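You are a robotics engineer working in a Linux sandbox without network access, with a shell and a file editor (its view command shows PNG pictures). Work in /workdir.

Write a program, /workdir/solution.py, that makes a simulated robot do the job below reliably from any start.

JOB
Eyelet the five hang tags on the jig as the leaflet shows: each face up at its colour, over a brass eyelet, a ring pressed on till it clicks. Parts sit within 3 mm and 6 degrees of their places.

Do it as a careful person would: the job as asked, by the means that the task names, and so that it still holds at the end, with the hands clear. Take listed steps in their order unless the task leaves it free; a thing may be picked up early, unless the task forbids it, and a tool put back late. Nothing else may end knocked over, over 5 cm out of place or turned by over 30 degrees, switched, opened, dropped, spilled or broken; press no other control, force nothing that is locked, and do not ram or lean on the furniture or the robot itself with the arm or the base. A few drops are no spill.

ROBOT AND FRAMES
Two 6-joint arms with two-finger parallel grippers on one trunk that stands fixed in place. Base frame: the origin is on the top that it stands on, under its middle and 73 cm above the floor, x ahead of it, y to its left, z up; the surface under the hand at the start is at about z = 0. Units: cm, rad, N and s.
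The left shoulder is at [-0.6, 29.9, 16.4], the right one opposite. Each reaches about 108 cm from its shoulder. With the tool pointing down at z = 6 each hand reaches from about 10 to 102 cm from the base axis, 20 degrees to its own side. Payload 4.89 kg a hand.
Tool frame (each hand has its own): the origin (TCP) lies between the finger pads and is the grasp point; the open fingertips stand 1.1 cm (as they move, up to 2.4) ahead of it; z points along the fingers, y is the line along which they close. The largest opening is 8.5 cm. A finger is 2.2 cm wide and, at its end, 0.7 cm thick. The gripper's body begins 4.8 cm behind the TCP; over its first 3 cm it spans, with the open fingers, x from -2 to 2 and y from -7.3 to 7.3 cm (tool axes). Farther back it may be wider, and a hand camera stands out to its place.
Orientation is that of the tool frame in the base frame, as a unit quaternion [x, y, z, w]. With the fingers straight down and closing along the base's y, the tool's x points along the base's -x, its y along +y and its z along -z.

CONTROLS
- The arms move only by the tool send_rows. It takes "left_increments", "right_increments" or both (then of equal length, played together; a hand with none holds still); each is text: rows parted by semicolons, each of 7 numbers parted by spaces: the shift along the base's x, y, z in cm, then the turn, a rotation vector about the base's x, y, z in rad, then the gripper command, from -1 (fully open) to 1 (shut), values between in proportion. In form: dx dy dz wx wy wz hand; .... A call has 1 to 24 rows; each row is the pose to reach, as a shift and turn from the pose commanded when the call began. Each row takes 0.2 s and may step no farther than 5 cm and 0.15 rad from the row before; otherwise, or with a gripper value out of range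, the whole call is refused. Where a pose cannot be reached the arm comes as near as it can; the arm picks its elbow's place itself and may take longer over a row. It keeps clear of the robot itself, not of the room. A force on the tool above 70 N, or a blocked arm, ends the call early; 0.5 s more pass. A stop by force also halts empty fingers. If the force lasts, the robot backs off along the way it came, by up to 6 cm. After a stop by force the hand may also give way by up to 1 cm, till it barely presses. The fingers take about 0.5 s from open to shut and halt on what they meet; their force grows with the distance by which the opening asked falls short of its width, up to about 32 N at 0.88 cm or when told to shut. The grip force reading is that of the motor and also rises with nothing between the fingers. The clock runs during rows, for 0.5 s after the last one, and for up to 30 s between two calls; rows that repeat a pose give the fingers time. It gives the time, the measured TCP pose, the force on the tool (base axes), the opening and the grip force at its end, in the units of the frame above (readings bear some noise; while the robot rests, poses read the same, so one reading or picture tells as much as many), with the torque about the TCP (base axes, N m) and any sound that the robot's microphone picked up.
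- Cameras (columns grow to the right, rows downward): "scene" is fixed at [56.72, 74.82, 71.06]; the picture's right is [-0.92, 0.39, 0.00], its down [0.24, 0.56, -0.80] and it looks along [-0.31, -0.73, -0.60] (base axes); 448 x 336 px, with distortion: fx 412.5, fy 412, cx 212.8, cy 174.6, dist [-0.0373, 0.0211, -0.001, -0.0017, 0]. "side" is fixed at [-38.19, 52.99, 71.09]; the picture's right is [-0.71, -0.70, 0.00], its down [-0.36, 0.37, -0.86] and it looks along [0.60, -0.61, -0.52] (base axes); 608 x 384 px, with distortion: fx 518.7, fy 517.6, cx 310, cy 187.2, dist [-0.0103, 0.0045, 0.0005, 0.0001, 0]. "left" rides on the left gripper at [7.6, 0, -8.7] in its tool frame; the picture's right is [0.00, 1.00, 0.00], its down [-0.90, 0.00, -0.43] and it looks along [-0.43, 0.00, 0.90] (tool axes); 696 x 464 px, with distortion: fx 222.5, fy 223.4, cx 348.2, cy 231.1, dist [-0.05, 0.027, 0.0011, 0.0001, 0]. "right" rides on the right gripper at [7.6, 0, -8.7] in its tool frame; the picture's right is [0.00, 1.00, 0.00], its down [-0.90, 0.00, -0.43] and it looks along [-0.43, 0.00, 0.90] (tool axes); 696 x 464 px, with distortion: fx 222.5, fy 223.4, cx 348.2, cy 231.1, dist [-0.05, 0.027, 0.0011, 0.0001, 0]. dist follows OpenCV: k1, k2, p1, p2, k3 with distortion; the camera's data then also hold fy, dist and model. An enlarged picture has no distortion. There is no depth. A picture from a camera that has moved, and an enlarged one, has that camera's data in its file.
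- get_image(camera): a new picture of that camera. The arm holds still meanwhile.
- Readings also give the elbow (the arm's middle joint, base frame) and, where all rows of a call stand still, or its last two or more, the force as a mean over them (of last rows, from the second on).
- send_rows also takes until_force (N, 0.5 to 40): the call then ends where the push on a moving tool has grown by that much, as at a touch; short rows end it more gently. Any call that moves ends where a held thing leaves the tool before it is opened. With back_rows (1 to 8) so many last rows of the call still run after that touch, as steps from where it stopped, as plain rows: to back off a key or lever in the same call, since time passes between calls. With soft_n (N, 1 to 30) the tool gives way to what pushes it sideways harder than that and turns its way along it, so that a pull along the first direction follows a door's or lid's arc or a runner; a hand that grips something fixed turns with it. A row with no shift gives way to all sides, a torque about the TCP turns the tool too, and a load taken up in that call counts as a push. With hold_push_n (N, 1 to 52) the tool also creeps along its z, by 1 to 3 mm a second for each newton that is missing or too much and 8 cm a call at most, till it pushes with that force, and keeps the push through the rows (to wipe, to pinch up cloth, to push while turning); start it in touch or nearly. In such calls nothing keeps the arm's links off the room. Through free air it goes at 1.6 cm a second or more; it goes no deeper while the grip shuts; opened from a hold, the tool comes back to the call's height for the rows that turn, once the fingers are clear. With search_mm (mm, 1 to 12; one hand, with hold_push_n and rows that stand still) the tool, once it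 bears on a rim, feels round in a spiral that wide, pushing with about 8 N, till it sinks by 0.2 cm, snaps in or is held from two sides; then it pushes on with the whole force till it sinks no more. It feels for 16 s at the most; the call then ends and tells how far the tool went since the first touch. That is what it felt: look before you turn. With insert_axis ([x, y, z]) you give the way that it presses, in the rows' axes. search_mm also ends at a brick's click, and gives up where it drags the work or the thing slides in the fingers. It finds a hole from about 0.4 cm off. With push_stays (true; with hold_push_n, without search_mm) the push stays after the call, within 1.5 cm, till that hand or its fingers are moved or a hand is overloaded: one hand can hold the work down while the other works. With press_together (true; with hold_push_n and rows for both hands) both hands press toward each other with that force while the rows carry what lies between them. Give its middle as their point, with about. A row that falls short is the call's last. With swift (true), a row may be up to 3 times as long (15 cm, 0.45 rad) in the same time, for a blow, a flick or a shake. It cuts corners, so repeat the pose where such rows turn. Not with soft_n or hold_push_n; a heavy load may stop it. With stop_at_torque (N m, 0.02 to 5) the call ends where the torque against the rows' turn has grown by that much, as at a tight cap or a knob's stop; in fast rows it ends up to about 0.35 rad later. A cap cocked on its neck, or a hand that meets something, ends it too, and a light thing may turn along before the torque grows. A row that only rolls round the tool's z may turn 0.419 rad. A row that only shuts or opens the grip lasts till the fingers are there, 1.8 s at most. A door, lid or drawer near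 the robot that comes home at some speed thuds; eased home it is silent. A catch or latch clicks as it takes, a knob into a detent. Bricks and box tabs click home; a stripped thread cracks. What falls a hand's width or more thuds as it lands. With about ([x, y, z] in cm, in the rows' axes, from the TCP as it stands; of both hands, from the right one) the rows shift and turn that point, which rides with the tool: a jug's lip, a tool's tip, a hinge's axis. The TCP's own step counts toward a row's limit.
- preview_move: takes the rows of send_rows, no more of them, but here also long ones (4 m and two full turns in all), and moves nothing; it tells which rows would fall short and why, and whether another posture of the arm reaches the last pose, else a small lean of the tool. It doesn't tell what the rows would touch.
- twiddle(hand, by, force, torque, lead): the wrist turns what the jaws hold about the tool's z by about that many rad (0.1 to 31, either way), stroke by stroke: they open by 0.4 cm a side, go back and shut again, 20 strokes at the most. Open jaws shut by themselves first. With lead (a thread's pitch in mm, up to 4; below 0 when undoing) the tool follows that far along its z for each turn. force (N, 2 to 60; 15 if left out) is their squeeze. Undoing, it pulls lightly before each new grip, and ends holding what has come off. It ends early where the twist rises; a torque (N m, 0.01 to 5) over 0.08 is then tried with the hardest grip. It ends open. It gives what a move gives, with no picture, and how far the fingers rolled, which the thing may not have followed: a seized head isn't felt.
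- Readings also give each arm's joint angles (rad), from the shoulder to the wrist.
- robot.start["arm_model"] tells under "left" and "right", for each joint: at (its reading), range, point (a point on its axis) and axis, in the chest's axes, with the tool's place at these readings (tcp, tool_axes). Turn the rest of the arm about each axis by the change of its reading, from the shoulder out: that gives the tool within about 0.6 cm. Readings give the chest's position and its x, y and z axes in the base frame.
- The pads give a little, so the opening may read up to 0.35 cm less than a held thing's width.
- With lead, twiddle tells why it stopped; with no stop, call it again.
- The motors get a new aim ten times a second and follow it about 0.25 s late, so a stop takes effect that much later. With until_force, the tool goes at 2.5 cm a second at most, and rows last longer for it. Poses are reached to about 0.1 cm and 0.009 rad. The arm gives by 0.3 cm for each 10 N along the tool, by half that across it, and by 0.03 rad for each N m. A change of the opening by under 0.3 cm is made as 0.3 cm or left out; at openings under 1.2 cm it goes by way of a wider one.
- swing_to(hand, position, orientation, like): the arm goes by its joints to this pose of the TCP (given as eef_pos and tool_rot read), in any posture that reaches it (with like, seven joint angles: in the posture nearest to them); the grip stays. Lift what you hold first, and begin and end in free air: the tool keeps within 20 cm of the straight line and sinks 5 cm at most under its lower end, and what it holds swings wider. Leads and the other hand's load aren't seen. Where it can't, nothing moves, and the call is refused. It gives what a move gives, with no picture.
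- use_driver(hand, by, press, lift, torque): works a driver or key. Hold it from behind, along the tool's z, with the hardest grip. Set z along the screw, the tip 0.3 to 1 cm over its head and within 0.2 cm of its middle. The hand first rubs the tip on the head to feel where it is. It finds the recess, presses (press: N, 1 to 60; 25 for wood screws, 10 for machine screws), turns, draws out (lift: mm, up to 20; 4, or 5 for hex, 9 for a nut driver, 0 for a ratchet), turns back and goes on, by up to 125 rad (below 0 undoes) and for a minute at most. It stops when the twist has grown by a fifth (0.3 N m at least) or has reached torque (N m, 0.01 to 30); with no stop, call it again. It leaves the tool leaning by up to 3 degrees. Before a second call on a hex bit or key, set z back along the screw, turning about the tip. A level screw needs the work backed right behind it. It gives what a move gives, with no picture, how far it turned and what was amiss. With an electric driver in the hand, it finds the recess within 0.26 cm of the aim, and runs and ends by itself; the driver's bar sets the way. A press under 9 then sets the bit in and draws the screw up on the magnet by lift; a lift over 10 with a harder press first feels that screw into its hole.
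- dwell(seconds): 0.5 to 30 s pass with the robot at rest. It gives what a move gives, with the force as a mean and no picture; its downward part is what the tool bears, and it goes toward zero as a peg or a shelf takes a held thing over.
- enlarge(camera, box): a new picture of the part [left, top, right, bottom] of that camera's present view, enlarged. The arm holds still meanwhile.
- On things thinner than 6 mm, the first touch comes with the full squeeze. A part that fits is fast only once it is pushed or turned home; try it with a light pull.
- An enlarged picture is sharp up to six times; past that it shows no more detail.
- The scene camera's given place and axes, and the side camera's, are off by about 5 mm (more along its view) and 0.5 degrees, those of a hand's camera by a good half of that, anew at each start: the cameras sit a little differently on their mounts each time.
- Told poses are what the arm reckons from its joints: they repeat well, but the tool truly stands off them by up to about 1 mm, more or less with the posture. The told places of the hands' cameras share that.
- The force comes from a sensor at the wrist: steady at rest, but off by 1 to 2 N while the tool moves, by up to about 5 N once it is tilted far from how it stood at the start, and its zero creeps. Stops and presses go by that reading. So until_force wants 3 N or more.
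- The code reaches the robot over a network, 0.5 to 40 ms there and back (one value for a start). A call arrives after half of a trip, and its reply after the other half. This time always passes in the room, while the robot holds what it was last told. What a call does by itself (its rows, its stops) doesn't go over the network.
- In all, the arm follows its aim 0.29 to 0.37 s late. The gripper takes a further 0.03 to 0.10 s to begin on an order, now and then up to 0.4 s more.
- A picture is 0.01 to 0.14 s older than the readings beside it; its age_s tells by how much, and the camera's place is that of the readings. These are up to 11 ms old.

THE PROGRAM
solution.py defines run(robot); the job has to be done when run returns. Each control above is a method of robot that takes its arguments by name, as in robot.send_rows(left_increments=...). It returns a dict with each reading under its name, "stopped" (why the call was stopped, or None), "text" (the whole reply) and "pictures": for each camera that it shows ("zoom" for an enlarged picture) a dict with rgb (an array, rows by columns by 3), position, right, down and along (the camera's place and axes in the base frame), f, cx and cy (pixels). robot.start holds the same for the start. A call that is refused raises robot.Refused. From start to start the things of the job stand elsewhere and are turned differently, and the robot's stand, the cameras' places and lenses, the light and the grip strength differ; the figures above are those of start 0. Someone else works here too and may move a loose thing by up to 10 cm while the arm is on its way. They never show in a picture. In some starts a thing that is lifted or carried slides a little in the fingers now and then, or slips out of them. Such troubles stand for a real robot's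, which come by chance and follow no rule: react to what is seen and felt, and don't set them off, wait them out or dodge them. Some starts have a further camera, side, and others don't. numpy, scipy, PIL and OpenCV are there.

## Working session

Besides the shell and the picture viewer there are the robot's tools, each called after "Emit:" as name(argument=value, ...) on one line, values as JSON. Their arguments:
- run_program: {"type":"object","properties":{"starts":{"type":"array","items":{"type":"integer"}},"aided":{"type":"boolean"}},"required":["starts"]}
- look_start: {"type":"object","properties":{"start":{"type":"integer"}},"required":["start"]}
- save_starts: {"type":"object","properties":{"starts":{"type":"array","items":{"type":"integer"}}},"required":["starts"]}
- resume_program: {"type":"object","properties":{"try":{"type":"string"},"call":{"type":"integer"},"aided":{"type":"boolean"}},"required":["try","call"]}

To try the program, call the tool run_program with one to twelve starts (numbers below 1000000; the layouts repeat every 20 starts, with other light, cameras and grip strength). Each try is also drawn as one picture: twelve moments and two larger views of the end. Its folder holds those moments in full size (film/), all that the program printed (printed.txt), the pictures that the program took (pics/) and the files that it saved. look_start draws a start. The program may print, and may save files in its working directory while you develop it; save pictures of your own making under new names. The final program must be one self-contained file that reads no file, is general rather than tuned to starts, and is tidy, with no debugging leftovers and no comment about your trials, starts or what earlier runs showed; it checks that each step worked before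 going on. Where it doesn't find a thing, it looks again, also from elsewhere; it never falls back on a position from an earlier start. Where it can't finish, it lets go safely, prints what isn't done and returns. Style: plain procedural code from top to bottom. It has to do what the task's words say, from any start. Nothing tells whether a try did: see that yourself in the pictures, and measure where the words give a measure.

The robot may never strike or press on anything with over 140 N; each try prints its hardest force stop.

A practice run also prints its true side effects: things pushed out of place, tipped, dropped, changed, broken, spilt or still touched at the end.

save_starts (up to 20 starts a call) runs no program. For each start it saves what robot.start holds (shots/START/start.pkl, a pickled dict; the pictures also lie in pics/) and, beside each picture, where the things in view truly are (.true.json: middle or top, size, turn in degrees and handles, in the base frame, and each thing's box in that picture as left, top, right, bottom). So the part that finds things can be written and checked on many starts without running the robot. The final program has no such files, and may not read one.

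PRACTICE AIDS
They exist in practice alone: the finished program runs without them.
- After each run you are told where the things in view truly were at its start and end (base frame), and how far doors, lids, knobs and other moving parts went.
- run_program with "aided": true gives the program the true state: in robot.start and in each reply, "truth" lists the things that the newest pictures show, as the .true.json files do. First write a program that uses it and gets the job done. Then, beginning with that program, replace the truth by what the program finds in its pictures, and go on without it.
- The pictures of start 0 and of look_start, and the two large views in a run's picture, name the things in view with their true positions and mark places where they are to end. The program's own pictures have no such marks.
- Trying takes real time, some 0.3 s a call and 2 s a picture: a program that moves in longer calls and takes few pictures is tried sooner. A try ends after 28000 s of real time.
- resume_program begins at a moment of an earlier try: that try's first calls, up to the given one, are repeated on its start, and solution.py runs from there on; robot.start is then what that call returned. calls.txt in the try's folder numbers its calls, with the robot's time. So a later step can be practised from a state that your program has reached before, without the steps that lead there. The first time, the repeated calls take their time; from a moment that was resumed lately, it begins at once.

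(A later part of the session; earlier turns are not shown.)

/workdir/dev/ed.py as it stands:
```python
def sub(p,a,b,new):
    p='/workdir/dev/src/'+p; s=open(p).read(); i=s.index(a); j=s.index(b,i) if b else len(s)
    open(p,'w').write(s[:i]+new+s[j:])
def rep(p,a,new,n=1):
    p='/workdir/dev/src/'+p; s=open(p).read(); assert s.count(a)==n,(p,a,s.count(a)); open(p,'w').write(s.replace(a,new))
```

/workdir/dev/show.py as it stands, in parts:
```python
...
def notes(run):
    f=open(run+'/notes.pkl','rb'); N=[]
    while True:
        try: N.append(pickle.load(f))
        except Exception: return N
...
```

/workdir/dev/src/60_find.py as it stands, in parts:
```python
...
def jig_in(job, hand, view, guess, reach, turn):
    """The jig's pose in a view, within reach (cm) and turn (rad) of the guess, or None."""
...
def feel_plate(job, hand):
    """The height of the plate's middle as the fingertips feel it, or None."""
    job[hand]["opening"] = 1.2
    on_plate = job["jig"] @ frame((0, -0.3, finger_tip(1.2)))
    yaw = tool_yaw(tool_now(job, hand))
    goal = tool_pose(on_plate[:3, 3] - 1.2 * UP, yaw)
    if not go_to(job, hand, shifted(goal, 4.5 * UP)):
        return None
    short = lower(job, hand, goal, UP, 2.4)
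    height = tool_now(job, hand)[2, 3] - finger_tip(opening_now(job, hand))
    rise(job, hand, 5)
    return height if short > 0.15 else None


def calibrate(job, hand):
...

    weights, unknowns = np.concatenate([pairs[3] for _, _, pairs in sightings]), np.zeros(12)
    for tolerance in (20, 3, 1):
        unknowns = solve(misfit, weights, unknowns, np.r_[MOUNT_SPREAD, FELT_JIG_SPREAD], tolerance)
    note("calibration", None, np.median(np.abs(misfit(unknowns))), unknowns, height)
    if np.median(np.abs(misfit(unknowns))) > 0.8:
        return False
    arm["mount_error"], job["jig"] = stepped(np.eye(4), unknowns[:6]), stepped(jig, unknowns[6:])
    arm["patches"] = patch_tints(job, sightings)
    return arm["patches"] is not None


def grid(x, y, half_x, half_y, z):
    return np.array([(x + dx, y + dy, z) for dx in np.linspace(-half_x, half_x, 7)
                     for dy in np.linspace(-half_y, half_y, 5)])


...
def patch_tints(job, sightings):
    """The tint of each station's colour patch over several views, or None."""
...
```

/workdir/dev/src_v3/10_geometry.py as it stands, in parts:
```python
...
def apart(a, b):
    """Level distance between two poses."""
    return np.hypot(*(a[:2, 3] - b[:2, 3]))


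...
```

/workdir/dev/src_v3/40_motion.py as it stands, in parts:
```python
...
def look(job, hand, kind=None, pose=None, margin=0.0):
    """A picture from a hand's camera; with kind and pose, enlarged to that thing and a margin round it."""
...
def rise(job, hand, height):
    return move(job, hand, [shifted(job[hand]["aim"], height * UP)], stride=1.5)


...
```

```bash
cd /workdir; grep -n "^jig\|calibration" runs/025_start306/log.txt | cut -c1-170 | head -40; python3 dev/sum.py 025 2>&1 | cut -c1-250 | head -60; cat runs/025_*/printed.txt
```

```text
8:jig v001 0.948 <[24.39 -1.    2.34] [-0.004  0.005 -1.576]> [0.200 0.948 0.791 0.756]
11:jig v002 0.923 <[24.54 -1.31  2.37] [-0.006  0.013 -1.576]> [0.922 0.923 0.636 0.477]
13:jig v003 0.260 <[24.7   0.6   2.57] [-0.005  0.003 -1.54 ]> [0.234 0.254 0.158 0.260]
15:jig v004 0.335 <[23.05  0.23  2.54] [-0.044 -0.032 -1.527]> [0.204 0.335 0.283 0.223]
17:jig v005 0.351 <[24.19 -0.29  2.53] [-0.043 -0.007 -1.543]> [0.311 0.293 0.337 0.351]
21:jig v006 0.950 <[32.02 -0.59  2.38] [-0.004  0.005 -1.512]> [0.210 0.950 0.807 0.752]
24:jig v007 0.942 <[32.2  -0.87  2.37] [-0.003  0.009 -1.513]> [0.942 0.942 0.512 0.642]
26:jig v008 0.943 <[31.95 -0.58  2.38] [-0.002 -0.001 -1.513]> [0.943 0.943 0.440 0.546]
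28:jig v009 0.950 <[32.28 -0.33  2.37] [-0.011  0.003 -1.513]> [0.950 0.950 0.642 0.552]
30:jig v010 0.946 <[32.57 -0.6   2.35] [-0.004  0.006 -1.513]> [0.946 0.946 0.527 0.546]
35:calibration  0.181 [-0.055  0.295  0.316  0.006  0.001  0.001  0.024  0.238 -0.    -0.002  0.001 -0.001] 2.180
40:jig v011 0.957 <[32.23 -0.44  2.17] [-0.006  0.009 -1.51 ]> [0.206 0.957 0.813 0.766]
43:jig v012 0.953 <[32.43 -0.53  2.17] [-0.006  0.003 -1.51 ]> [0.953 0.953 0.632 0.650]
45:jig v013 0.951 <[32.24 -0.45  2.19] [-0.005  0.006 -1.51 ]> [0.951 0.951 0.529 0.448]
47:jig v014 0.960 <[32.14 -0.65  2.2 ] [-0.009  0.008 -1.51 ]> [0.960 0.960 0.605 0.535]
49:jig v015 0.963 <[32.31 -0.72  2.17] [-0.005  0.001 -1.51 ]> [0.963 0.963 0.461 0.565]
54:calibration  0.134 [-0.104  0.01   0.076 -0.001 -0.002 -0.     0.152  0.049  0.     0.003 -0.002 -0.001] 2.140
112:jig v036 0.941 <[32.25 -0.61  2.14] [-0.006  0.001 -1.51 ]> [0.941 0.941 0.241 0.507]
143:jig v041 0.950 <[32.27 -0.65  2.13] [-0.007  0.004 -1.511]> [0.950 0.950 0.298 0.438]
174:jig v046 0.941 <[32.27 -0.64  2.16] [-0.006  0.007 -1.511]> [0.941 0.941 0.278 0.428]
201:jig v051 0.902 <[32.3  -0.58  2.16] [-0.005  0.003 -1.511]> [0.902 0.902 0.227 0.201]
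228:jig v056 0.864 <[32.32 -0.58  2.17] [ 0.     0.    -1.511]> [0.864 0.864 0.195 0.324]
255:jig v061 0.857 <[32.21 -0.56  2.2 ] [-0.006  0.001 -1.513]> [0.857 0.857 0.342 0.150]
280:jig v066 0.816 <[32.25 -0.58  2.22] [-0.005  0.004 -1.513]> [0.816 0.816 0.048 0.052]
305:jig v071 0.817 <[32.29 -0.57  2.14] [-0.006  0.002 -1.514]> [0.817 0.817 0.144 0.501]
330:jig v076 0.824 <[32.25 -0.58  2.23] [-0.006  0.004 -1.513]> [0.824 0.824 0.132 0.210]
355:jig v081 0.806 <[32.28 -0.56  2.21] [-0.003  0.001 -1.513]> [0.806 0.806 0.097 0.257]
384:jig v086 0.834 <[32.27 -0.6   2.13] [-0.005  0.007 -1.511]> [0.834 0.834 0.108 0.309]
425:jig v092 0.855 <[32.29 -0.57  2.13] [-0.011  0.007 -1.512]> [0.855 0.855 0.254 0.297]
467:jig v098 0.833 <[32.31 -0.56  2.15] [-0.009  0.005 -1.511]> [0.833 0.833 0.168 0.205]
510:jig v104 0.820 <[32.31 -0.55  2.18] [-0.006  0.003 -1.511]> [0.820 0.820 0.023 -0.042]
552:jig v110 0.803 <[32.32 -0.57  2.18] [-0.002  0.    -1.51 ]> [0.803 0.803 0.006 0.034]
Traceback (most recent call last):
  File "/workdir/dev/sum.py", line 20, in <module>
    m2=re.search(r'> \[([^\]]*)\]',l); v=[float(x) for x in m2.group(1).split()]
                                                            ^^^^^^^^
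AttributeError: 'NoneType' object has no attribute 'group'
```

View /workdir/runs/025_start306/film.png

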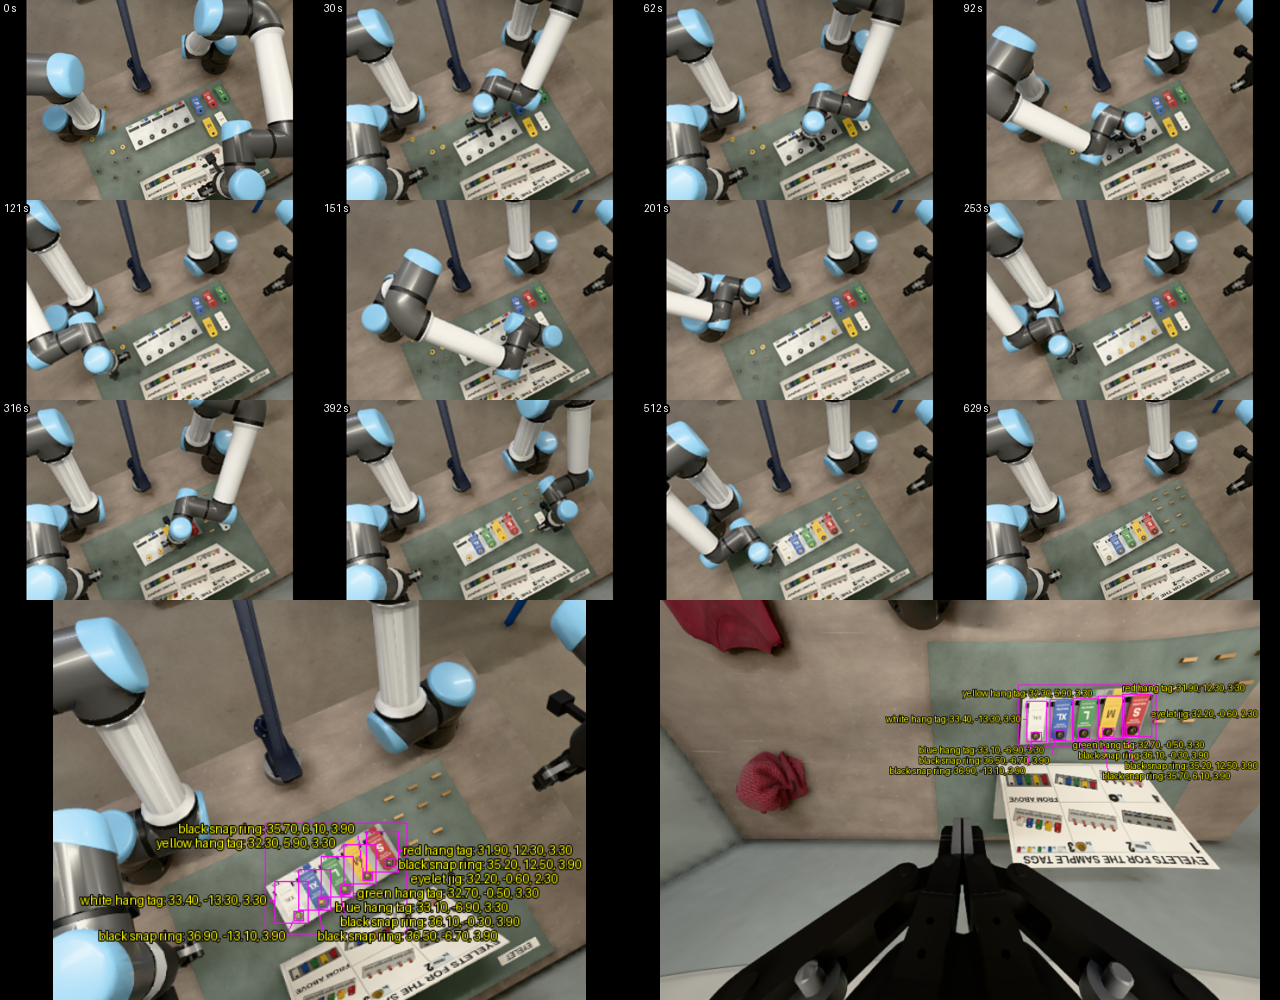

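```bash
cd /workdir; sed -n 5,22p runs/025_start306/log.txt | cut -c1-200; python3 - <<'E'
import pickle,glob,numpy as np
np.set_printoptions(precision=2,suppress=True,linewidth=200)
D=[];H=[]
for f in sorted(glob.glob('runs/01[789]_*/notes.pkl')+glob.glob('runs/02*/notes.pkl')):
    J=[];n=0
    with open(f,'rb') as h:
        while n<2:
            try: what,v,a=pickle.load(h)
            except EOFError: break
            if what=='jig': J.append(a[1])
            if what=='calibration':
                n+=1; J=J[-5:]
                D.append(max(np.hypot(*(p[:2,3]-J[0][:2,3])) for p in J[1:])); H.append(a[2]-J[0][2,3]); J=[]
print(len(D),'view vs first look',np.percentile(D,[0,50,90,99,100]),'felt - seen height',np.percentile(H,[0,1,10,50,90,99,100]))
E
for s in 300 301 302 303 304 305 306 307 308 309; do echo -n "$s: "; grep -c "left the tool" runs/025_start$s/log.txt | tr '\n' ' '; grep -c "< take False" runs/025_start$s/log.txt | tr '\n' ' '; grep -c "< lay False" runs/025_start$s/log.txt | tr '\n' ' ';  grep -c "^felt" runs/025_start$s/log.txt | tr '\n' ' '; grep -c "snap" runs/025_start$s/log.txt; done
```

```text
leaflet v000 0.823 <[45.   -0.33  0.6 ] [0. 0. 0.]>
> find_jig left
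   c9 t12.2 l n8 [27.  0. 25.] err [ 0.02  0.02 -0.03] F [0.1, -0.3, 0.5] w 8.53 0.2   
jig v001 0.948 <[24.39 -1.    2.34] [-0.004  0.005 -1.576]> [0.200 0.948 0.791 0.756]
< find_jig True c10
   c12 t17.3 l n15 [24.39 -1.   14.39] err [-0.01  0.05 -0.02] F [0.1, -0.2, 0.4] w 8.53 0.0   
jig v002 0.923 <[24.54 -1.31  2.37] [-0.006  0.013 -1.576]> [0.922 0.923 0.636 0.477]
   c15 t21.4 l n15 [24.39 -1.    9.39] err [-0.05 -0.04 -0.01] F [0.5, -0.1, 0.3] w 8.53 0.0   
jig v003 0.260 <[24.7   0.6   2.57] [-0.005  0.003 -1.54 ]> [0.234 0.254 0.158 0.260]
   c18 t25.5 l n15 [24.39 -1.   14.39] err [ 0.   -0.03  0.02] F [0.5, -0.1, -0.1] w 8.53 0.1   
jig v004 0.335 <[23.05  0.23  2.54] [-0.044 -0.032 -1.527]> [0.204 0.335 0.283 0.223]
   c21 t29.5 l n15 [24.39 -1.    9.39] err [0.04 0.01 0.  ] F [0.6, -0.3, 0.4] w 8.53 0.1   
jig v005 0.351 <[24.19 -0.29  2.53] [-0.043 -0.007 -1.543]> [0.311 0.293 0.337 0.351]
> find_jig left
   c24 t34.2 l n18 [26.23 -0.32 20.48] err [-0.01  0.04 -0.05] F [-0.1, -0.4, -0.2] w 8.53 0.0   
   c25 t36.7 l n9 [27.  0. 25.] err [0.01 0.04 0.01] F [0.1, -0.2, 0.1] w 8.53 0.1   
jig v006 0.950 <[32.02 -0.59  2.38] [-0.004  0.005 -1.512]> [0.210 0.950 0.807 0.752]
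< find_jig True c26
86 view vs first look [0.11 0.49 0.81 1.32 1.34] felt - seen height [-0.58 -0.57 -0.32  0.05  0.44  0.77  0.93]
300: 1 0 1 0 5
301: 1 1 1 0 5
302: 0 0 0 0 5
303: 0 0 0 0 5
304: 0 0 0 0 5
305: 1 0 1 0 5
306: 0 0 0 0 5
307: 0 0 0 0 5
308: 0 0 0 0 5
309: 0 0 0 1 5
```

```bash
cd /workdir; python3 - <<'E'
exec(open('dev/ed.py').read())
rep('60_find.py','''    rise(job, hand, 5)
    return height if short > 0.15 else None
''','''    job[hand]["opening"] = 1.2
    rise(job, hand, 12)
    return height if short > 0.15 else None
'''.replace('    job[hand]["opening"] = 1.2\n',''))
rep('60_find.py','''    arm["patches"] = patch_tints(job, sightings)
    return arm["patches"] is not None
''','''    arm["patches"] = patch_tints(job, sightings)
    # The height counts only if the jig still stood in its place when it was felt.
    pose = jig_in(job, hand, look(job, hand), job["jig"], 2, 0.05)
    if pose is None or apart(pose, job["jig"]) > 0.6:
        arm["mount_error"] = np.eye(4)
        return False
    return arm["patches"] is not None
''')
E
sed -n 55,112p dev/src/60_find.py; bash dev/build.sh dev/dbg.py
```

```text
def feel_plate(job, hand):
    """The height of the plate's middle as the fingertips feel it, or None."""
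    job[hand]["opening"] = 1.2
    on_plate = job["jig"] @ frame((0, -0.3, finger_tip(1.2)))
    yaw = tool_yaw(tool_now(job, hand))
    goal = tool_pose(on_plate[:3, 3] - 1.2 * UP, yaw)
    if not go_to(job, hand, shifted(goal, 4.5 * UP)):
        return None
    short = lower(job, hand, goal, UP, 2.4)
    height = tool_now(job, hand)[2, 3] - finger_tip(opening_now(job, hand))
    rise(job, hand, 12)
    return height if short > 0.15 else None


def calibrate(job, hand):
    """Finds how a camera truly sits on its hand: the jig must look the same from four sides, at the height felt."""
    arm, shape = job[hand], jig_shape(job["laid"], False)
    arm["opening"] = FULL_OPENING
    middle = job["jig"][:3, 3]
    ahead = heading(hand, bearing(middle - arm["foot"]), np.linalg.norm((middle - arm["foot"])[:2]))
    sightings = []
    for roll, height in ((2.3, 12), (0.8, 7), (-0.8, 12), (-2.3, 7)):
        if go_to(job, hand, tool_pose(middle + height * UP, ahead + SIDE[hand] * roll)):
            view = look(job, hand)
            pose = jig_in(job, hand, view, job["jig"], 2, 0.05)
            if pose is not None:
                sightings.append((view, pose, edge_pairs(view, shape, pose, 2)))
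    height = feel_plate(job, hand) if len(sightings) >= 3 else None
    if height is None:
        return False
    jig = shifted(job["jig"], (height - middle[2]) * UP)

    def misfit(trial):
        return np.concatenate([misfit_of(pairs, stepped(view["told"], trial[:6]), view["lens"], stepped(jig, trial[6:]))
                               for view, _, pairs in sightings])

    weights, unknowns = np.concatenate([pairs[3] for _, _, pairs in sightings]), np.zeros(12)
    for tolerance in (20, 3, 1):
        unknowns = solve(misfit, weights, unknowns, np.r_[MOUNT_SPREAD, FELT_JIG_SPREAD], tolerance)
    note("calibration", None, np.median(np.abs(misfit(unknowns))), unknowns, height)
    if np.median(np.abs(misfit(unknowns))) > 0.8:
        return False
    arm["mount_error"], job["jig"] = stepped(np.eye(4), unknowns[:6]), stepped(jig, unknowns[6:])
    arm["patches"] = patch_tints(job, sightings)
    # The height counts only if the jig still stood in its place when it was felt.
    pose = jig_in(job, hand, look(job, hand), job["jig"], 2, 0.05)
    if pose is None or apart(pose, job["jig"]) > 0.6:
        arm["mount_error"] = np.eye(4)
        return False
    return arm["patches"] is not None


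def grid(x, y, half_x, half_y, z):
    return np.array([(x + dx, y + dy, z) for dx in np.linspace(-half_x, half_x, 7)
                     for dy in np.linspace(-half_y, half_y, 5)])


def tint(colour):
1736 solution.py
```

Emit:
run_program(starts=[306,310,311,312,313,314,315,316,317,318,319])

```text
start 306: the program ran to its end; ended at 629 s after 477 calls; force stops 0; side effects: none; picture: runs/026_start306/film.png
truly, at the start (base frame, cm): eyelet jig middle [24.6, -1.0, 2.3], turned -90.0 degrees; brass eyelet middle [15.4, -22.5, 1.1], turned 86.0 degrees; red hang tag middle [23.8, 28.2, 1.6], turned -87.0 degrees; brass eyelet middle [3.7, -22.2, 0.6], turned 167.0 degrees; yellow hang tag middle [36.8, 21.0, 1.6], turned -92.0 degrees; brass eyelet middle [16.3, -34.6, 1.2], turned 119.0 degrees; green hang tag middle [23.8, 35.4, 1.6], turned -88.0 degrees; brass eyelet middle [26.3, -22.5, 1.2], turned -90.0 degrees; blue hang tag middle [23.8, 21.0, 1.6], turned -93.0 degrees; brass eyelet middle [26.3, -28.0, 1.2], turned -90.0 degrees; white hang tag middle [36.8, 28.2, 1.6], turned -89.0 degrees; black snap ring middle [32.3, -22.5, 1.1], turned -90.0 degrees; black snap ring middle [31.4, -28.8, 1.1], turned -73.0 degrees; black snap ring middle [31.8, -37.6, 1.1], turned -10.0 degrees; black snap ring middle [40.4, -20.5, 1.1], turned -123.0 degrees; black snap ring middle [38.1, -31.6, 1.1], turned 170.0 degrees
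truly, at the end (base frame, cm): eyelet jig middle [24.6, -1.0, 2.3], turned -90.0 degrees; brass eyelet middle [28.4, 11.8, 3.6], turned 65.0 degrees; red hang tag middle [25.1, 11.8, 3.3], turned -90.0 degrees; brass eyelet middle [28.4, -1.1, 3.6], turned 144.0 degrees; yellow hang tag middle [25.1, 5.4, 3.3], turned -89.0 degrees; brass eyelet middle [28.4, 5.4, 3.6], turned 142.0 degrees; green hang tag middle [25.1, -1.0, 3.3], turned -90.0 degrees; brass eyelet middle [28.4, -7.4, 3.6], turned -68.0 degrees; blue hang tag middle [25.0, -7.4, 3.3], turned -90.0 degrees; brass eyelet middle [28.4, -13.8, 3.6], turned -68.0 degrees; white hang tag middle [25.0, -13.8, 3.3], turned -90.0 degrees; black snap ring middle [28.4, -1.1, 3.9], turned -66.0 degrees; black snap ring middle [28.4, -13.8, 3.9], turned -51.0 degrees; black snap ring middle [28.4, 11.8, 3.9], turned 57.0 degrees; black snap ring middle [28.4, -7.4, 3.9], turned -101.0 degrees; black snap ring middle [28.4, 5.4, 3.9], turned -145.0 degrees

start 310: the program ran to its end; ended at 598 s after 465 calls; force stops 0; side effects: none; picture: runs/026_start310/film.png
truly, at the start (base frame, cm): eyelet jig middle [25.6, 10.2, 2.1], turned 5.0 degrees; brass eyelet middle [16.8, -14.6, 1.2], turned -105.0 degrees; red hang tag middle [23.8, 33.2, 1.6], turned -87.0 degrees; brass eyelet middle [3.1, -13.1, 0.6], turned -162.0 degrees; yellow hang tag middle [36.8, 26.0, 1.6], turned -92.0 degrees; brass eyelet middle [17.5, -30.0, 1.2], turned 115.0 degrees; green hang tag middle [23.8, 40.4, 1.6], turned -88.0 degrees; brass eyelet middle [25.2, -18.0, 1.2], turned -90.0 degrees; blue hang tag middle [23.8, 26.0, 1.6], turned -93.0 degrees; brass eyelet middle [26.1, -24.2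, 1.2], turned 138.0 degrees; white hang tag middle [36.8, 33.2, 1.6], turned -89.0 degrees; black snap ring middle [32.3, -17.5, 1.1], turned -90.0 degrees; black snap ring middle [31.1, -25.1, 1.1], turned -93.0 degrees; black snap ring middle [33.0, -34.2, 1.1], turned 89.0 degrees; black snap ring middle [41.9, -15.9, 1.1], turned 85.0 degrees; black snap ring middle [39.8, -24.3, 1.1], turned -67.0 degrees
truly, at the end (base frame, cm): eyelet jig middle [25.6, 10.2, 2.1], turned 5.0 degrees; brass eyelet middle [18.9, 13.5, 3.4], turned -81.0 degrees; red hang tag middle [12.9, 9.5, 3.1], turned 5.0 degrees; brass eyelet middle [12.6, 12.9, 3.4], turned -157.0 degrees; yellow hang tag middle [19.3, 10.1, 3.1], turned 5.0 degrees; brass eyelet middle [31.7, 14.6, 3.6], turned 143.0 degrees; green hang tag middle [25.6, 10.7, 3.2], turned 5.0 degrees; brass eyelet middle [25.3, 14.0, 3.5], turned -62.0 degrees; blue hang tag middle [32.1, 11.2, 3.2], turned 4.0 degrees; brass eyelet middle [38.1, 15.2, 3.6], turned 166.0 degrees; white hang tag middle [38.4, 11.8, 3.3], turned 4.0 degrees; black snap ring middle [31.7, 14.6, 3.8], turned -62.0 degrees; black snap ring middle [18.9, 13.5, 3.7], turned -21.0 degrees; black snap ring middle [12.6, 12.9, 3.6], turned -176.0 degrees; black snap ring middle [25.3, 14.0, 3.7], turned 112.0 degrees; black snap ring middle [38.1, 15.2, 3.9], turned -18.0 degrees

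start 311: the program ran to its end; ended at 623 s after 467 calls; force stops 0; side effects: none; picture: runs/026_start311/film.png
truly, at the start (base frame, cm): eyelet jig middle [25.6, 2.1, 2.1], turned 2.0 degrees; brass eyelet middle [14.4, -22.0, 0.6], turned -8.0 degrees; red hang tag middle [23.8, 28.2, 1.6], turned -87.0 degrees; brass eyelet middle [15.4, -31.6, 1.1], turned 32.0 degrees; yellow hang tag middle [36.8, 21.0, 1.6], turned -92.0 degrees; brass eyelet middle [20.7, -39.6, 1.2], turned -126.0 degrees; green hang tag middle [23.8, 35.4, 1.6], turned -88.0 degrees; brass eyelet middle [22.9, -23.2, 1.2], turned -25.0 degrees; blue hang tag middle [23.8, 21.0, 1.6], turned -93.0 degrees; brass eyelet middle [26.3, -28.0, 1.2], turned -90.0 degrees; white hang tag middle [36.8, 28.2, 1.6], turned -89.0 degrees; black snap ring middle [31.6, -19.8, 1.1], turned 120.0 degrees; black snap ring middle [31.0, -29.9, 1.1], turned 92.0 degrees; black snap ring middle [30.1, -38.6, 1.1], turned 172.0 degrees; black snap ring middle [37.8, -22.5, 1.1], turned -90.0 degrees; black snap ring middle [41.3, -26.4, 1.1], turned -35.0 degrees
truly, at the end (base frame, cm): eyelet jig middle [25.6, 2.1, 2.1], turned 2.0 degrees; brass eyelet middle [19.1, 5.6, 3.4], turned 14.0 degrees; red hang tag middle [12.8, 1.9, 3.1], turned 2.0 degrees; brass eyelet middle [12.7, 5.4, 3.4], turned 9.0 degrees; yellow hang tag middle [19.2, 2.2, 3.1], turned 2.0 degrees; brass eyelet middle [25.4, 5.9, 3.5], turned -77.0 degrees; green hang tag middle [25.5, 2.5, 3.2], turned 2.0 degrees; brass eyelet middle [31.8, 6.2, 3.5], turned -1.0 degrees; blue hang tag middle [31.9, 2.8, 3.2], turned 2.0 degrees; brass eyelet middle [38.2, 6.4, 3.6], turned -45.0 degrees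; white hang tag middle [38.4, 2.9, 3.3], turned 3.0 degrees; black snap ring middle [25.4, 5.9, 3.7], turned 145.0 degrees; black snap ring middle [38.2, 6.4, 3.9], turned 139.0 degrees; black snap ring middle [12.7, 5.4, 3.6], turned -96.0 degrees; black snap ring middle [19.1, 5.6, 3.7], turned -20.0 degrees; black snap ring middle [31.8, 6.2, 3.8], turned 12.0 degrees

start 312: the program ran to its end; ended at 648 s after 499 calls; force stops 0; side effects: none; picture: runs/026_start312/film.png
truly, at the start (base frame, cm): eyelet jig middle [26.9, 1.8, 2.1], turned 148.0 degrees; brass eyelet middle [14.0, -23.0, 0.6], turned 35.0 degrees; red hang tag middle [28.8, 33.2, 1.6], turned -87.0 degrees; brass eyelet middle [21.5, -23.5, 1.2], turned -106.0 degrees; yellow hang tag middle [41.8, 26.0, 1.6], turned -92.0 degrees; brass eyelet middle [22.0, -32.5, 1.2], turned 92.0 degrees; green hang tag middle [28.8, 40.4, 1.6], turned -88.0 degrees; brass eyelet middle [31.3, -17.5, 1.2], turned -90.0 degrees; blue hang tag middle [28.8, 26.0, 1.6], turned -93.0 degrees; brass eyelet middle [31.3, -23.0, 1.2], turned -90.0 degrees; white hang tag middle [41.8, 33.2, 1.6], turned -89.0 degrees; black snap ring middle [37.3, -17.5, 1.1], turned -90.0 degrees; black snap ring middle [37.0, -28.4, 1.1], turned 7.0 degrees; black snap ring middle [34.6, -35.4, 1.1], turned -94.0 degrees; black snap ring middle [42.8, -17.5, 1.1], turned -90.0 degrees; black snap ring middle [42.0, -29.0, 1.1], turned 64.0 degrees
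truly, at the end (base frame, cm): eyelet jig middle [26.9, 1.8, 2.1], turned 148.0 degrees; brass eyelet middle [35.7, -8.1, 3.6], turned 49.0 degrees; red hang tag middle [37.6, -5.2, 3.3], turned 148.0 degrees; brass eyelet middle [19.4, 2.0, 3.4], turned -55.0 degrees; yellow hang tag middle [32.1, -1.8, 3.2], turned 148.0 degrees; brass eyelet middle [14.0, 5.4, 3.3], turned 127.0 degrees; green hang tag middle [26.8, 1.5, 3.2], turned 149.0 degrees; brass eyelet middle [30.3, -4.7, 3.5], turned -77.0 degrees; blue hang tag middle [21.2, 4.9, 3.1], turned 148.0 degrees; brass eyelet middle [24.9, -1.4, 3.5], turned -54.0 degrees; white hang tag middle [15.9, 8.2, 3.0], turned 148.0 degrees; black snap ring middle [24.9, -1.4, 3.7], turned -54.0 degrees; black snap ring middle [30.3, -4.7, 3.8], turned 36.0 degrees; black snap ring middle [35.7, -8.1, 3.9], turned -36.0 degrees; black snap ring middle [14.0, 5.4, 3.6], turned -53.0 degrees; black snap ring middle [19.4, 2.0, 3.6], turned 123.0 degrees

start 313: the program ran to its end; ended at 597 s after 454 calls; force stops 0; side effects: none; picture: runs/026_start313/film.png
truly, at the start (base frame, cm): eyelet jig middle [29.6, -1.0, 2.3], turned -90.0 degrees; brass eyelet middle [20.0, -23.3, 1.0], turned 133.0 degrees; red hang tag middle [28.8, 28.2, 1.6], turned -87.0 degrees; brass eyelet middle [21.5, -28.2, 1.2], turned -116.0 degrees; yellow hang tag middle [41.8, 21.0, 1.6], turned -92.0 degrees; brass eyelet middle [20.4, -34.0, 1.1], turned 59.0 degrees; green hang tag middle [28.8, 35.4, 1.6], turned -88.0 degrees; brass eyelet middle [30.4, -21.6, 1.2], turned 105.0 degrees; blue hang tag middle [28.8, 21.0, 1.6], turned -93.0 degrees; brass eyelet middle [31.5, -26.2, 1.2], turned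 -94.0 degrees; white hang tag middle [41.8, 28.2, 1.6], turned -89.0 degrees; black snap ring middle [37.3, -22.5, 1.1], turned -90.0 degrees; black snap ring middle [37.3, -28.0, 1.1], turned -90.0 degrees; black snap ring middle [37.5, -38.3, 1.1], turned -150.0 degrees; black snap ring middle [45.0, -24.0, 1.1], turned -124.0 degrees; black snap ring middle [42.8, -28.0, 1.1], turned -90.0 degrees
truly, at the end (base frame, cm): eyelet jig middle [29.6, -1.0, 2.3], turned -90.0 degrees; brass eyelet middle [33.5, 5.4, 3.6], turned 134.0 degrees; red hang tag middle [30.0, 11.8, 3.3], turned -90.0 degrees; brass eyelet middle [33.4, -7.4, 3.6], turned -67.0 degrees; yellow hang tag middle [30.1, 5.4, 3.3], turned -89.0 degrees; brass eyelet middle [33.4, 11.8, 3.6], turned 67.0 degrees; green hang tag middle [30.0, -1.1, 3.3], turned -90.0 degrees; brass eyelet middle [33.5, -1.0, 3.6], turned 155.0 degrees; blue hang tag middle [30.0, -7.4, 3.3], turned -90.0 degrees; brass eyelet middle [33.4, -13.8, 3.6], turned -72.0 degrees; white hang tag middle [30.1, -13.8, 3.3], turned -90.0 degrees; black snap ring middle [33.4, 11.8, 3.9], turned -17.0 degrees; black snap ring middle [33.5, 5.4, 3.9], turned -45.0 degrees; black snap ring middle [33.5, -1.0, 3.9], turned -82.0 degrees; black snap ring middle [33.4, -7.4, 3.9], turned -101.0 degrees; black snap ring middle [33.4, -13.8, 3.9], turned -68.0 degrees

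start 314: the program ran to its end; ended at 627 s after 483 calls; force stops 0; side effects: none; picture: runs/026_start314/film.png
truly, at the start (base frame, cm): eyelet jig middle [24.6, -1.0, 2.3], turned -90.0 degrees; brass eyelet middle [12.6, -24.1, 0.6], turned 160.0 degrees; red hang tag middle [23.8, 28.2, 1.6], turned -87.0 degrees; brass eyelet middle [20.8, -28.0, 1.2], turned -90.0 degrees; yellow hang tag middle [36.8, 21.0, 1.6], turned -92.0 degrees; brass eyelet middle [14.8, -34.5, 0.9], turned 166.0 degrees; green hang tag middle [23.8, 35.4, 1.6], turned -88.0 degrees; brass eyelet middle [26.3, -22.5, 1.2], turned -90.0 degrees; blue hang tag middle [23.8, 21.0, 1.6], turned -93.0 degrees; brass eyelet middle [25.4, -30.8, 1.2], turned 13.0 degrees; white hang tag middle [36.8, 28.2, 1.6], turned -89.0 degrees; black snap ring middle [32.8, -21.2, 1.1], turned -160.0 degrees; black snap ring middle [32.3, -28.0, 1.1], turned -90.0 degrees; black snap ring middle [33.0, -36.3, 1.1], turned -29.0 degrees; black snap ring middle [34.8, -12.0, 1.1], turned -156.0 degrees; black snap ring middle [37.8, -28.0, 1.1], turned -90.0 degrees
truly, at the end (base frame, cm): eyelet jig middle [24.6, -1.0, 2.3], turned -90.0 degrees; brass eyelet middle [28.4, 11.7, 3.6], turned 159.0 degrees; red hang tag middle [25.0, 11.8, 3.3], turned -91.0 degrees; brass eyelet middle [28.4, 5.4, 3.6], turned -45.0 degrees; yellow hang tag middle [24.9, 5.4, 3.3], turned -90.0 degrees; brass eyelet middle [28.4, -13.8, 3.6], turned -149.0 degrees; green hang tag middle [25.0, -1.0, 3.3], turned -90.0 degrees; brass eyelet middle [28.4, -1.0, 3.6], turned -68.0 degrees; blue hang tag middle [25.0, -7.3, 3.3], turned -90.0 degrees; brass eyelet middle [28.4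, -7.4, 3.6], turned 58.0 degrees; white hang tag middle [25.0, -13.9, 3.3], turned -90.0 degrees; black snap ring middle [28.4, 5.4, 3.9], turned -137.0 degrees; black snap ring middle [28.4, -1.0, 3.9], turned -45.0 degrees; black snap ring middle [28.4, 11.7, 3.9], turned 27.0 degrees; black snap ring middle [28.4, -7.4, 3.9], turned -134.0 degrees; black snap ring middle [28.4, -13.8, 3.9], turned -68.0 degrees

start 315: the program ran to its end; ended at 578 s after 456 calls; force stops 0; side effects: none; picture: runs/026_start315/film.png
truly, at the start (base frame, cm): eyelet jig middle [24.6, -6.0, 2.3], turned -90.0 degrees; brass eyelet middle [20.8, -27.5, 1.2], turned -90.0 degrees; red hang tag middle [23.8, 23.2, 1.6], turned -87.0 degrees; brass eyelet middle [20.8, -33.0, 1.2], turned -90.0 degrees; yellow hang tag middle [36.8, 16.0, 1.6], turned -92.0 degrees; brass eyelet middle [16.6, -37.6, 1.2], turned -19.0 degrees; green hang tag middle [23.8, 30.4, 1.6], turned -88.0 degrees; brass eyelet middle [24.8, -25.9, 1.2], turned 26.0 degrees; blue hang tag middle [23.8, 16.0, 1.6], turned -93.0 degrees; brass eyelet middle [26.3, -33.0, 1.2], turned -90.0 degrees; white hang tag middle [36.8, 23.2, 1.6], turned -89.0 degrees; black snap ring middle [32.3, -27.5, 1.1], turned -90.0 degrees; black snap ring middle [32.3, -33.0, 1.1], turned -90.0 degrees; black snap ring middle [29.4, -45.6, 1.1], turned 135.0 degrees; black snap ring middle [36.4, -29.3, 1.1], turned 83.0 degrees; black snap ring middle [40.9, -34.0, 1.1], turned 42.0 degrees
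truly, at the end (base frame, cm): eyelet jig middle [24.6, -6.0, 2.3], turned -90.0 degrees; brass eyelet middle [28.4, -6.0, 3.6], turned -46.0 degrees; red hang tag middle [25.1, 6.8, 3.3], turned -90.0 degrees; brass eyelet middle [28.4, 0.4, 3.6], turned -45.0 degrees; yellow hang tag middle [25.0, 0.4, 3.3], turned -90.0 degrees; brass eyelet middle [28.5, 6.8, 3.6], turned 4.0 degrees; green hang tag middle [25.1, -6.0, 3.3], turned -90.0 degrees; brass eyelet middle [28.4, -18.8, 3.6], turned 3.0 degrees; blue hang tag middle [25.0, -12.4, 3.3], turned -90.0 degrees; brass eyelet middle [28.4, -12.4, 3.6], turned -68.0 degrees; white hang tag middle [25.0, -18.8, 3.3], turned -90.0 degrees; black snap ring middle [28.4, -12.4, 3.9], turned -68.0 degrees; black snap ring middle [28.5, 6.8, 3.9], turned -46.0 degrees; black snap ring middle [28.4, 0.4, 3.9], turned -135.0 degrees; black snap ring middle [28.4, -6.0, 3.9], turned 128.0 degrees; black snap ring middle [28.4, -18.8, 3.9], turned 63.0 degrees

start 316: the program ran to its end; ended at 606 s after 464 calls; force stops 0; side effects: none; picture: runs/026_start316/film.png
truly, at the start (base frame, cm): eyelet jig middle [29.2, 2.1, 2.1], turned -154.0 degrees; brass eyelet middle [14.3, -20.7, 0.6], turned 68.0 degrees; red hang tag middle [28.8, 33.2, 1.6], turned -87.0 degrees; brass eyelet middle [27.3, -19.5, 1.2], turned 42.0 degrees; yellow hang tag middle [41.8, 26.0, 1.6], turned -92.0 degrees; brass eyelet middle [22.2, -34.0, 1.2], turned 44.0 degrees; green hang tag middle [28.8, 40.4, 1.6], turned -88.0 degrees; brass eyelet middle [32.9, -16.8, 1.2], turned 175.0 degrees; blue hang tag middle [28.8, 26.0, 1.6], turned -93.0 degrees; brass eyelet middle [33.5, -24.3, 1.2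], turned 31.0 degrees; white hang tag middle [41.8, 33.2, 1.6], turned -89.0 degrees; black snap ring middle [37.3, -17.5, 1.1], turned -90.0 degrees; black snap ring middle [37.3, -23.0, 1.1], turned -90.0 degrees; black snap ring middle [33.8, -38.0, 0.5], turned -79.0 degrees; black snap ring middle [47.1, -15.9, 1.1], turned 35.0 degrees; black snap ring middle [42.6, -32.0, 1.1], turned 7.0 degrees
truly, at the end (base frame, cm): eyelet jig middle [29.2, 2.1, 2.1], turned -154.0 degrees; brass eyelet middle [42.4, 4.2, 3.6], turned 73.0 degrees; red hang tag middle [40.9, 7.3, 3.3], turned -154.0 degrees; brass eyelet middle [19.4, -7.0, 3.4], turned 69.0 degrees; yellow hang tag middle [35.2, 4.4, 3.2], turned -154.0 degrees; brass eyelet middle [25.2, -4.2, 3.5], turned 70.0 degrees; green hang tag middle [29.4, 1.6, 3.2], turned -154.0 degrees; brass eyelet middle [36.6, 1.4, 3.6], turned -157.0 degrees; blue hang tag middle [23.7, -1.2, 3.1], turned -154.0 degrees; brass eyelet middle [30.9, -1.4, 3.5], turned 72.0 degrees; white hang tag middle [17.9, -3.9, 3.1], turned -154.0 degrees; black snap ring middle [30.9, -1.4, 3.8], turned -64.0 degrees; black snap ring middle [42.4, 4.2, 3.9], turned -41.0 degrees; black snap ring middle [36.6, 1.4, 3.8], turned -9.0 degrees; black snap ring middle [25.1, -4.2, 3.7], turned 61.0 degrees; black snap ring middle [19.4, -7.0, 3.6], turned 55.0 degrees

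start 317: the program ran to its end; ended at 577 s after 463 calls; force stops 0; side effects: none; picture: runs/026_start317/film.png
truly, at the start (base frame, cm): eyelet jig middle [28.1, 8.2, 2.1], turned -150.0 degrees; brass eyelet middle [23.4, -15.2, 1.2], turned 5.0 degrees; red hang tag middle [28.8, 33.2, 1.6], turned -87.0 degrees; brass eyelet middle [12.8, -25.5, 0.6], turned 131.0 degrees; yellow hang tag middle [41.8, 26.0, 1.6], turned -92.0 degrees; brass eyelet middle [17.3, -30.9, 0.6], turned 138.0 degrees; green hang tag middle [28.8, 40.4, 1.6], turned -88.0 degrees; brass eyelet middle [28.1, -18.1, 1.2], turned -113.0 degrees; blue hang tag middle [28.8, 26.0, 1.6], turned -93.0 degrees; brass eyelet middle [32.2, -21.6, 1.2], turned -36.0 degrees; white hang tag middle [41.8, 33.2, 1.6], turned -89.0 degrees; black snap ring middle [36.3, -17.4, 1.1], turned 0.0 degrees; black snap ring middle [37.3, -23.0, 1.1], turned -90.0 degrees; black snap ring middle [35.4, -33.5, 1.1], turned 52.0 degrees; black snap ring middle [47.4, -17.9, 1.1], turned -17.0 degrees; black snap ring middle [46.4, -23.7, 1.1], turned -42.0 degrees
truly, at the end (base frame, cm): eyelet jig middle [28.1, 8.3, 2.1], turned -150.0 degrees; brass eyelet middle [30.0, 5.0, 3.5], turned 30.0 degrees; red hang tag middle [39.3, 14.4, 3.3], turned -149.0 degrees; brass eyelet middle [41.1, 11.5, 3.7], turned 118.0 degrees; yellow hang tag middle [33.8, 11.1, 3.2], turned -149.0 degrees; brass eyelet middle [35.6, 8.2, 3.6], turned 167.0 degrees; green hang tag middle [28.3, 7.9, 3.2], turned -150.0 degrees; brass eyelet middle [24.5, 1.7, 3.5], turned -83.0 degrees; blue hang tag middle [22.8, 4.6, 3.1], turned -150.0 degrees; brass eyelet middle [18.9, -1.5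, 3.4], turned -14.0 degrees; white hang tag middle [17.3, 1.4, 3.1], turned -150.0 degrees; black snap ring middle [29.9, 5.0, 3.8], turned 32.0 degrees; black snap ring middle [35.6, 8.2, 3.8], turned -37.0 degrees; black snap ring middle [41.1, 11.5, 3.9], turned 103.0 degrees; black snap ring middle [24.5, 1.7, 3.7], turned 14.0 degrees; black snap ring middle [18.9, -1.5, 3.6], turned 11.0 degrees

start 318: the program ran to its end; ended at 596 s after 463 calls; force stops 0; side effects: none; picture: runs/026_start318/film.png
truly, at the start (base frame, cm): eyelet jig middle [24.6, -1.0, 2.3], turned -90.0 degrees; brass eyelet middle [19.3, -20.8, 1.2], turned -87.0 degrees; red hang tag middle [23.8, 28.2, 1.6], turned -87.0 degrees; brass eyelet middle [19.1, -25.5, 1.2], turned -46.0 degrees; yellow hang tag middle [36.8, 21.0, 1.6], turned -92.0 degrees; brass eyelet middle [18.9, -34.8, 1.2], turned -149.0 degrees; green hang tag middle [23.8, 35.4, 1.6], turned -88.0 degrees; brass eyelet middle [26.3, -22.5, 1.2], turned -90.0 degrees; blue hang tag middle [23.8, 21.0, 1.6], turned -93.0 degrees; brass eyelet middle [28.8, -27.6, 1.2], turned 2.0 degrees; white hang tag middle [36.8, 28.2, 1.6], turned -89.0 degrees; black snap ring middle [32.3, -22.5, 1.1], turned -90.0 degrees; black snap ring middle [32.3, -28.0, 1.1], turned -90.0 degrees; black snap ring middle [32.3, -33.5, 1.1], turned -90.0 degrees; black snap ring middle [39.9, -15.4, 1.1], turned -87.0 degrees; black snap ring middle [37.8, -28.0, 1.1], turned -90.0 degrees
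truly, at the end (base frame, cm): eyelet jig middle [24.6, -1.0, 2.3], turned -90.0 degrees; brass eyelet middle [28.4, 11.8, 3.6], turned -112.0 degrees; red hang tag middle [25.0, 11.9, 3.3], turned -89.0 degrees; brass eyelet middle [28.4, 5.4, 3.6], turned -24.0 degrees; yellow hang tag middle [25.0, 5.3, 3.3], turned -90.0 degrees; brass eyelet middle [28.5, -1.0, 3.6], turned -126.0 degrees; green hang tag middle [25.1, -1.0, 3.3], turned -90.0 degrees; brass eyelet middle [28.5, -7.4, 3.6], turned -67.0 degrees; blue hang tag middle [25.1, -7.4, 3.3], turned -90.0 degrees; brass eyelet middle [28.4, -13.8, 3.6], turned 25.0 degrees; white hang tag middle [25.0, -13.7, 3.3], turned -90.0 degrees; black snap ring middle [28.5, -1.0, 3.9], turned -66.0 degrees; black snap ring middle [28.4, 5.4, 3.9], turned -45.0 degrees; black snap ring middle [28.4, 11.8, 3.9], turned -45.0 degrees; black snap ring middle [28.4, -13.8, 3.9], turned -87.0 degrees; black snap ring middle [28.5, -7.4, 3.9], turned -45.0 degrees

start 319: the program ran to its end; ended at 586 s after 462 calls; force stops 0; side effects: none; picture: runs/026_start319/film.png
truly, at the start (base frame, cm): eyelet jig middle [25.7, 1.5, 2.3], turned -139.0 degrees; brass eyelet middle [20.8, -22.5, 1.2], turned -90.0 degrees; red hang tag middle [23.8, 28.2, 1.6], turned -87.0 degrees; brass eyelet middle [16.9, -24.3, 1.2], turned -141.0 degrees; yellow hang tag middle [36.8, 21.0, 1.6], turned -92.0 degrees; brass eyelet middle [21.6, -29.6, 1.2], turned -24.0 degrees; green hang tag middle [23.8, 35.4, 1.6], turned -88.0 degrees; brass eyelet middle [26.3, -22.5, 1.2], turned -90.0 degrees; blue hang tag middle [23.8, 21.0, 1.6], turned -93.0 degrees; brass eyelet middle [26.3, -28.0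, 1.2], turned -90.0 degrees; white hang tag middle [36.8, 28.2, 1.6], turned -89.0 degrees; black snap ring middle [32.3, -22.5, 1.1], turned -90.0 degrees; black snap ring middle [32.3, -28.0, 1.1], turned -90.0 degrees; black snap ring middle [28.3, -39.2, 1.1], turned 65.0 degrees; black snap ring middle [38.3, -19.0, 1.1], turned -16.0 degrees; black snap ring middle [36.7, -25.8, 1.1], turned 104.0 degrees
truly, at the end (base frame, cm): eyelet jig middle [25.7, 1.5, 2.3], turned -139.0 degrees; brass eyelet middle [33.1, 2.8, 3.6], turned -71.0 degrees; red hang tag middle [35.7, 9.7, 3.3], turned -139.0 degrees; brass eyelet middle [37.9, 7.0, 3.6], turned -118.0 degrees; yellow hang tag middle [30.9, 5.4, 3.3], turned -139.0 degrees; brass eyelet middle [28.3, -1.4, 3.6], turned -6.0 degrees; green hang tag middle [26.1, 1.2, 3.3], turned -139.0 degrees; brass eyelet middle [23.4, -5.5, 3.6], turned -71.0 degrees; blue hang tag middle [21.1, -2.9, 3.3], turned -139.0 degrees; brass eyelet middle [18.6, -9.7, 3.6], turned -75.0 degrees; white hang tag middle [16.4, -7.1, 3.3], turned -139.0 degrees; black snap ring middle [28.3, -1.4, 3.9], turned -71.0 degrees; black snap ring middle [18.6, -9.7, 3.9], turned -50.0 degrees; black snap ring middle [37.9, 7.0, 3.9], turned 129.0 degrees; black snap ring middle [23.4, -5.5, 3.9], turned 3.0 degrees; black snap ring middle [33.1, 2.8, 3.9], turned 146.0 degrees
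```

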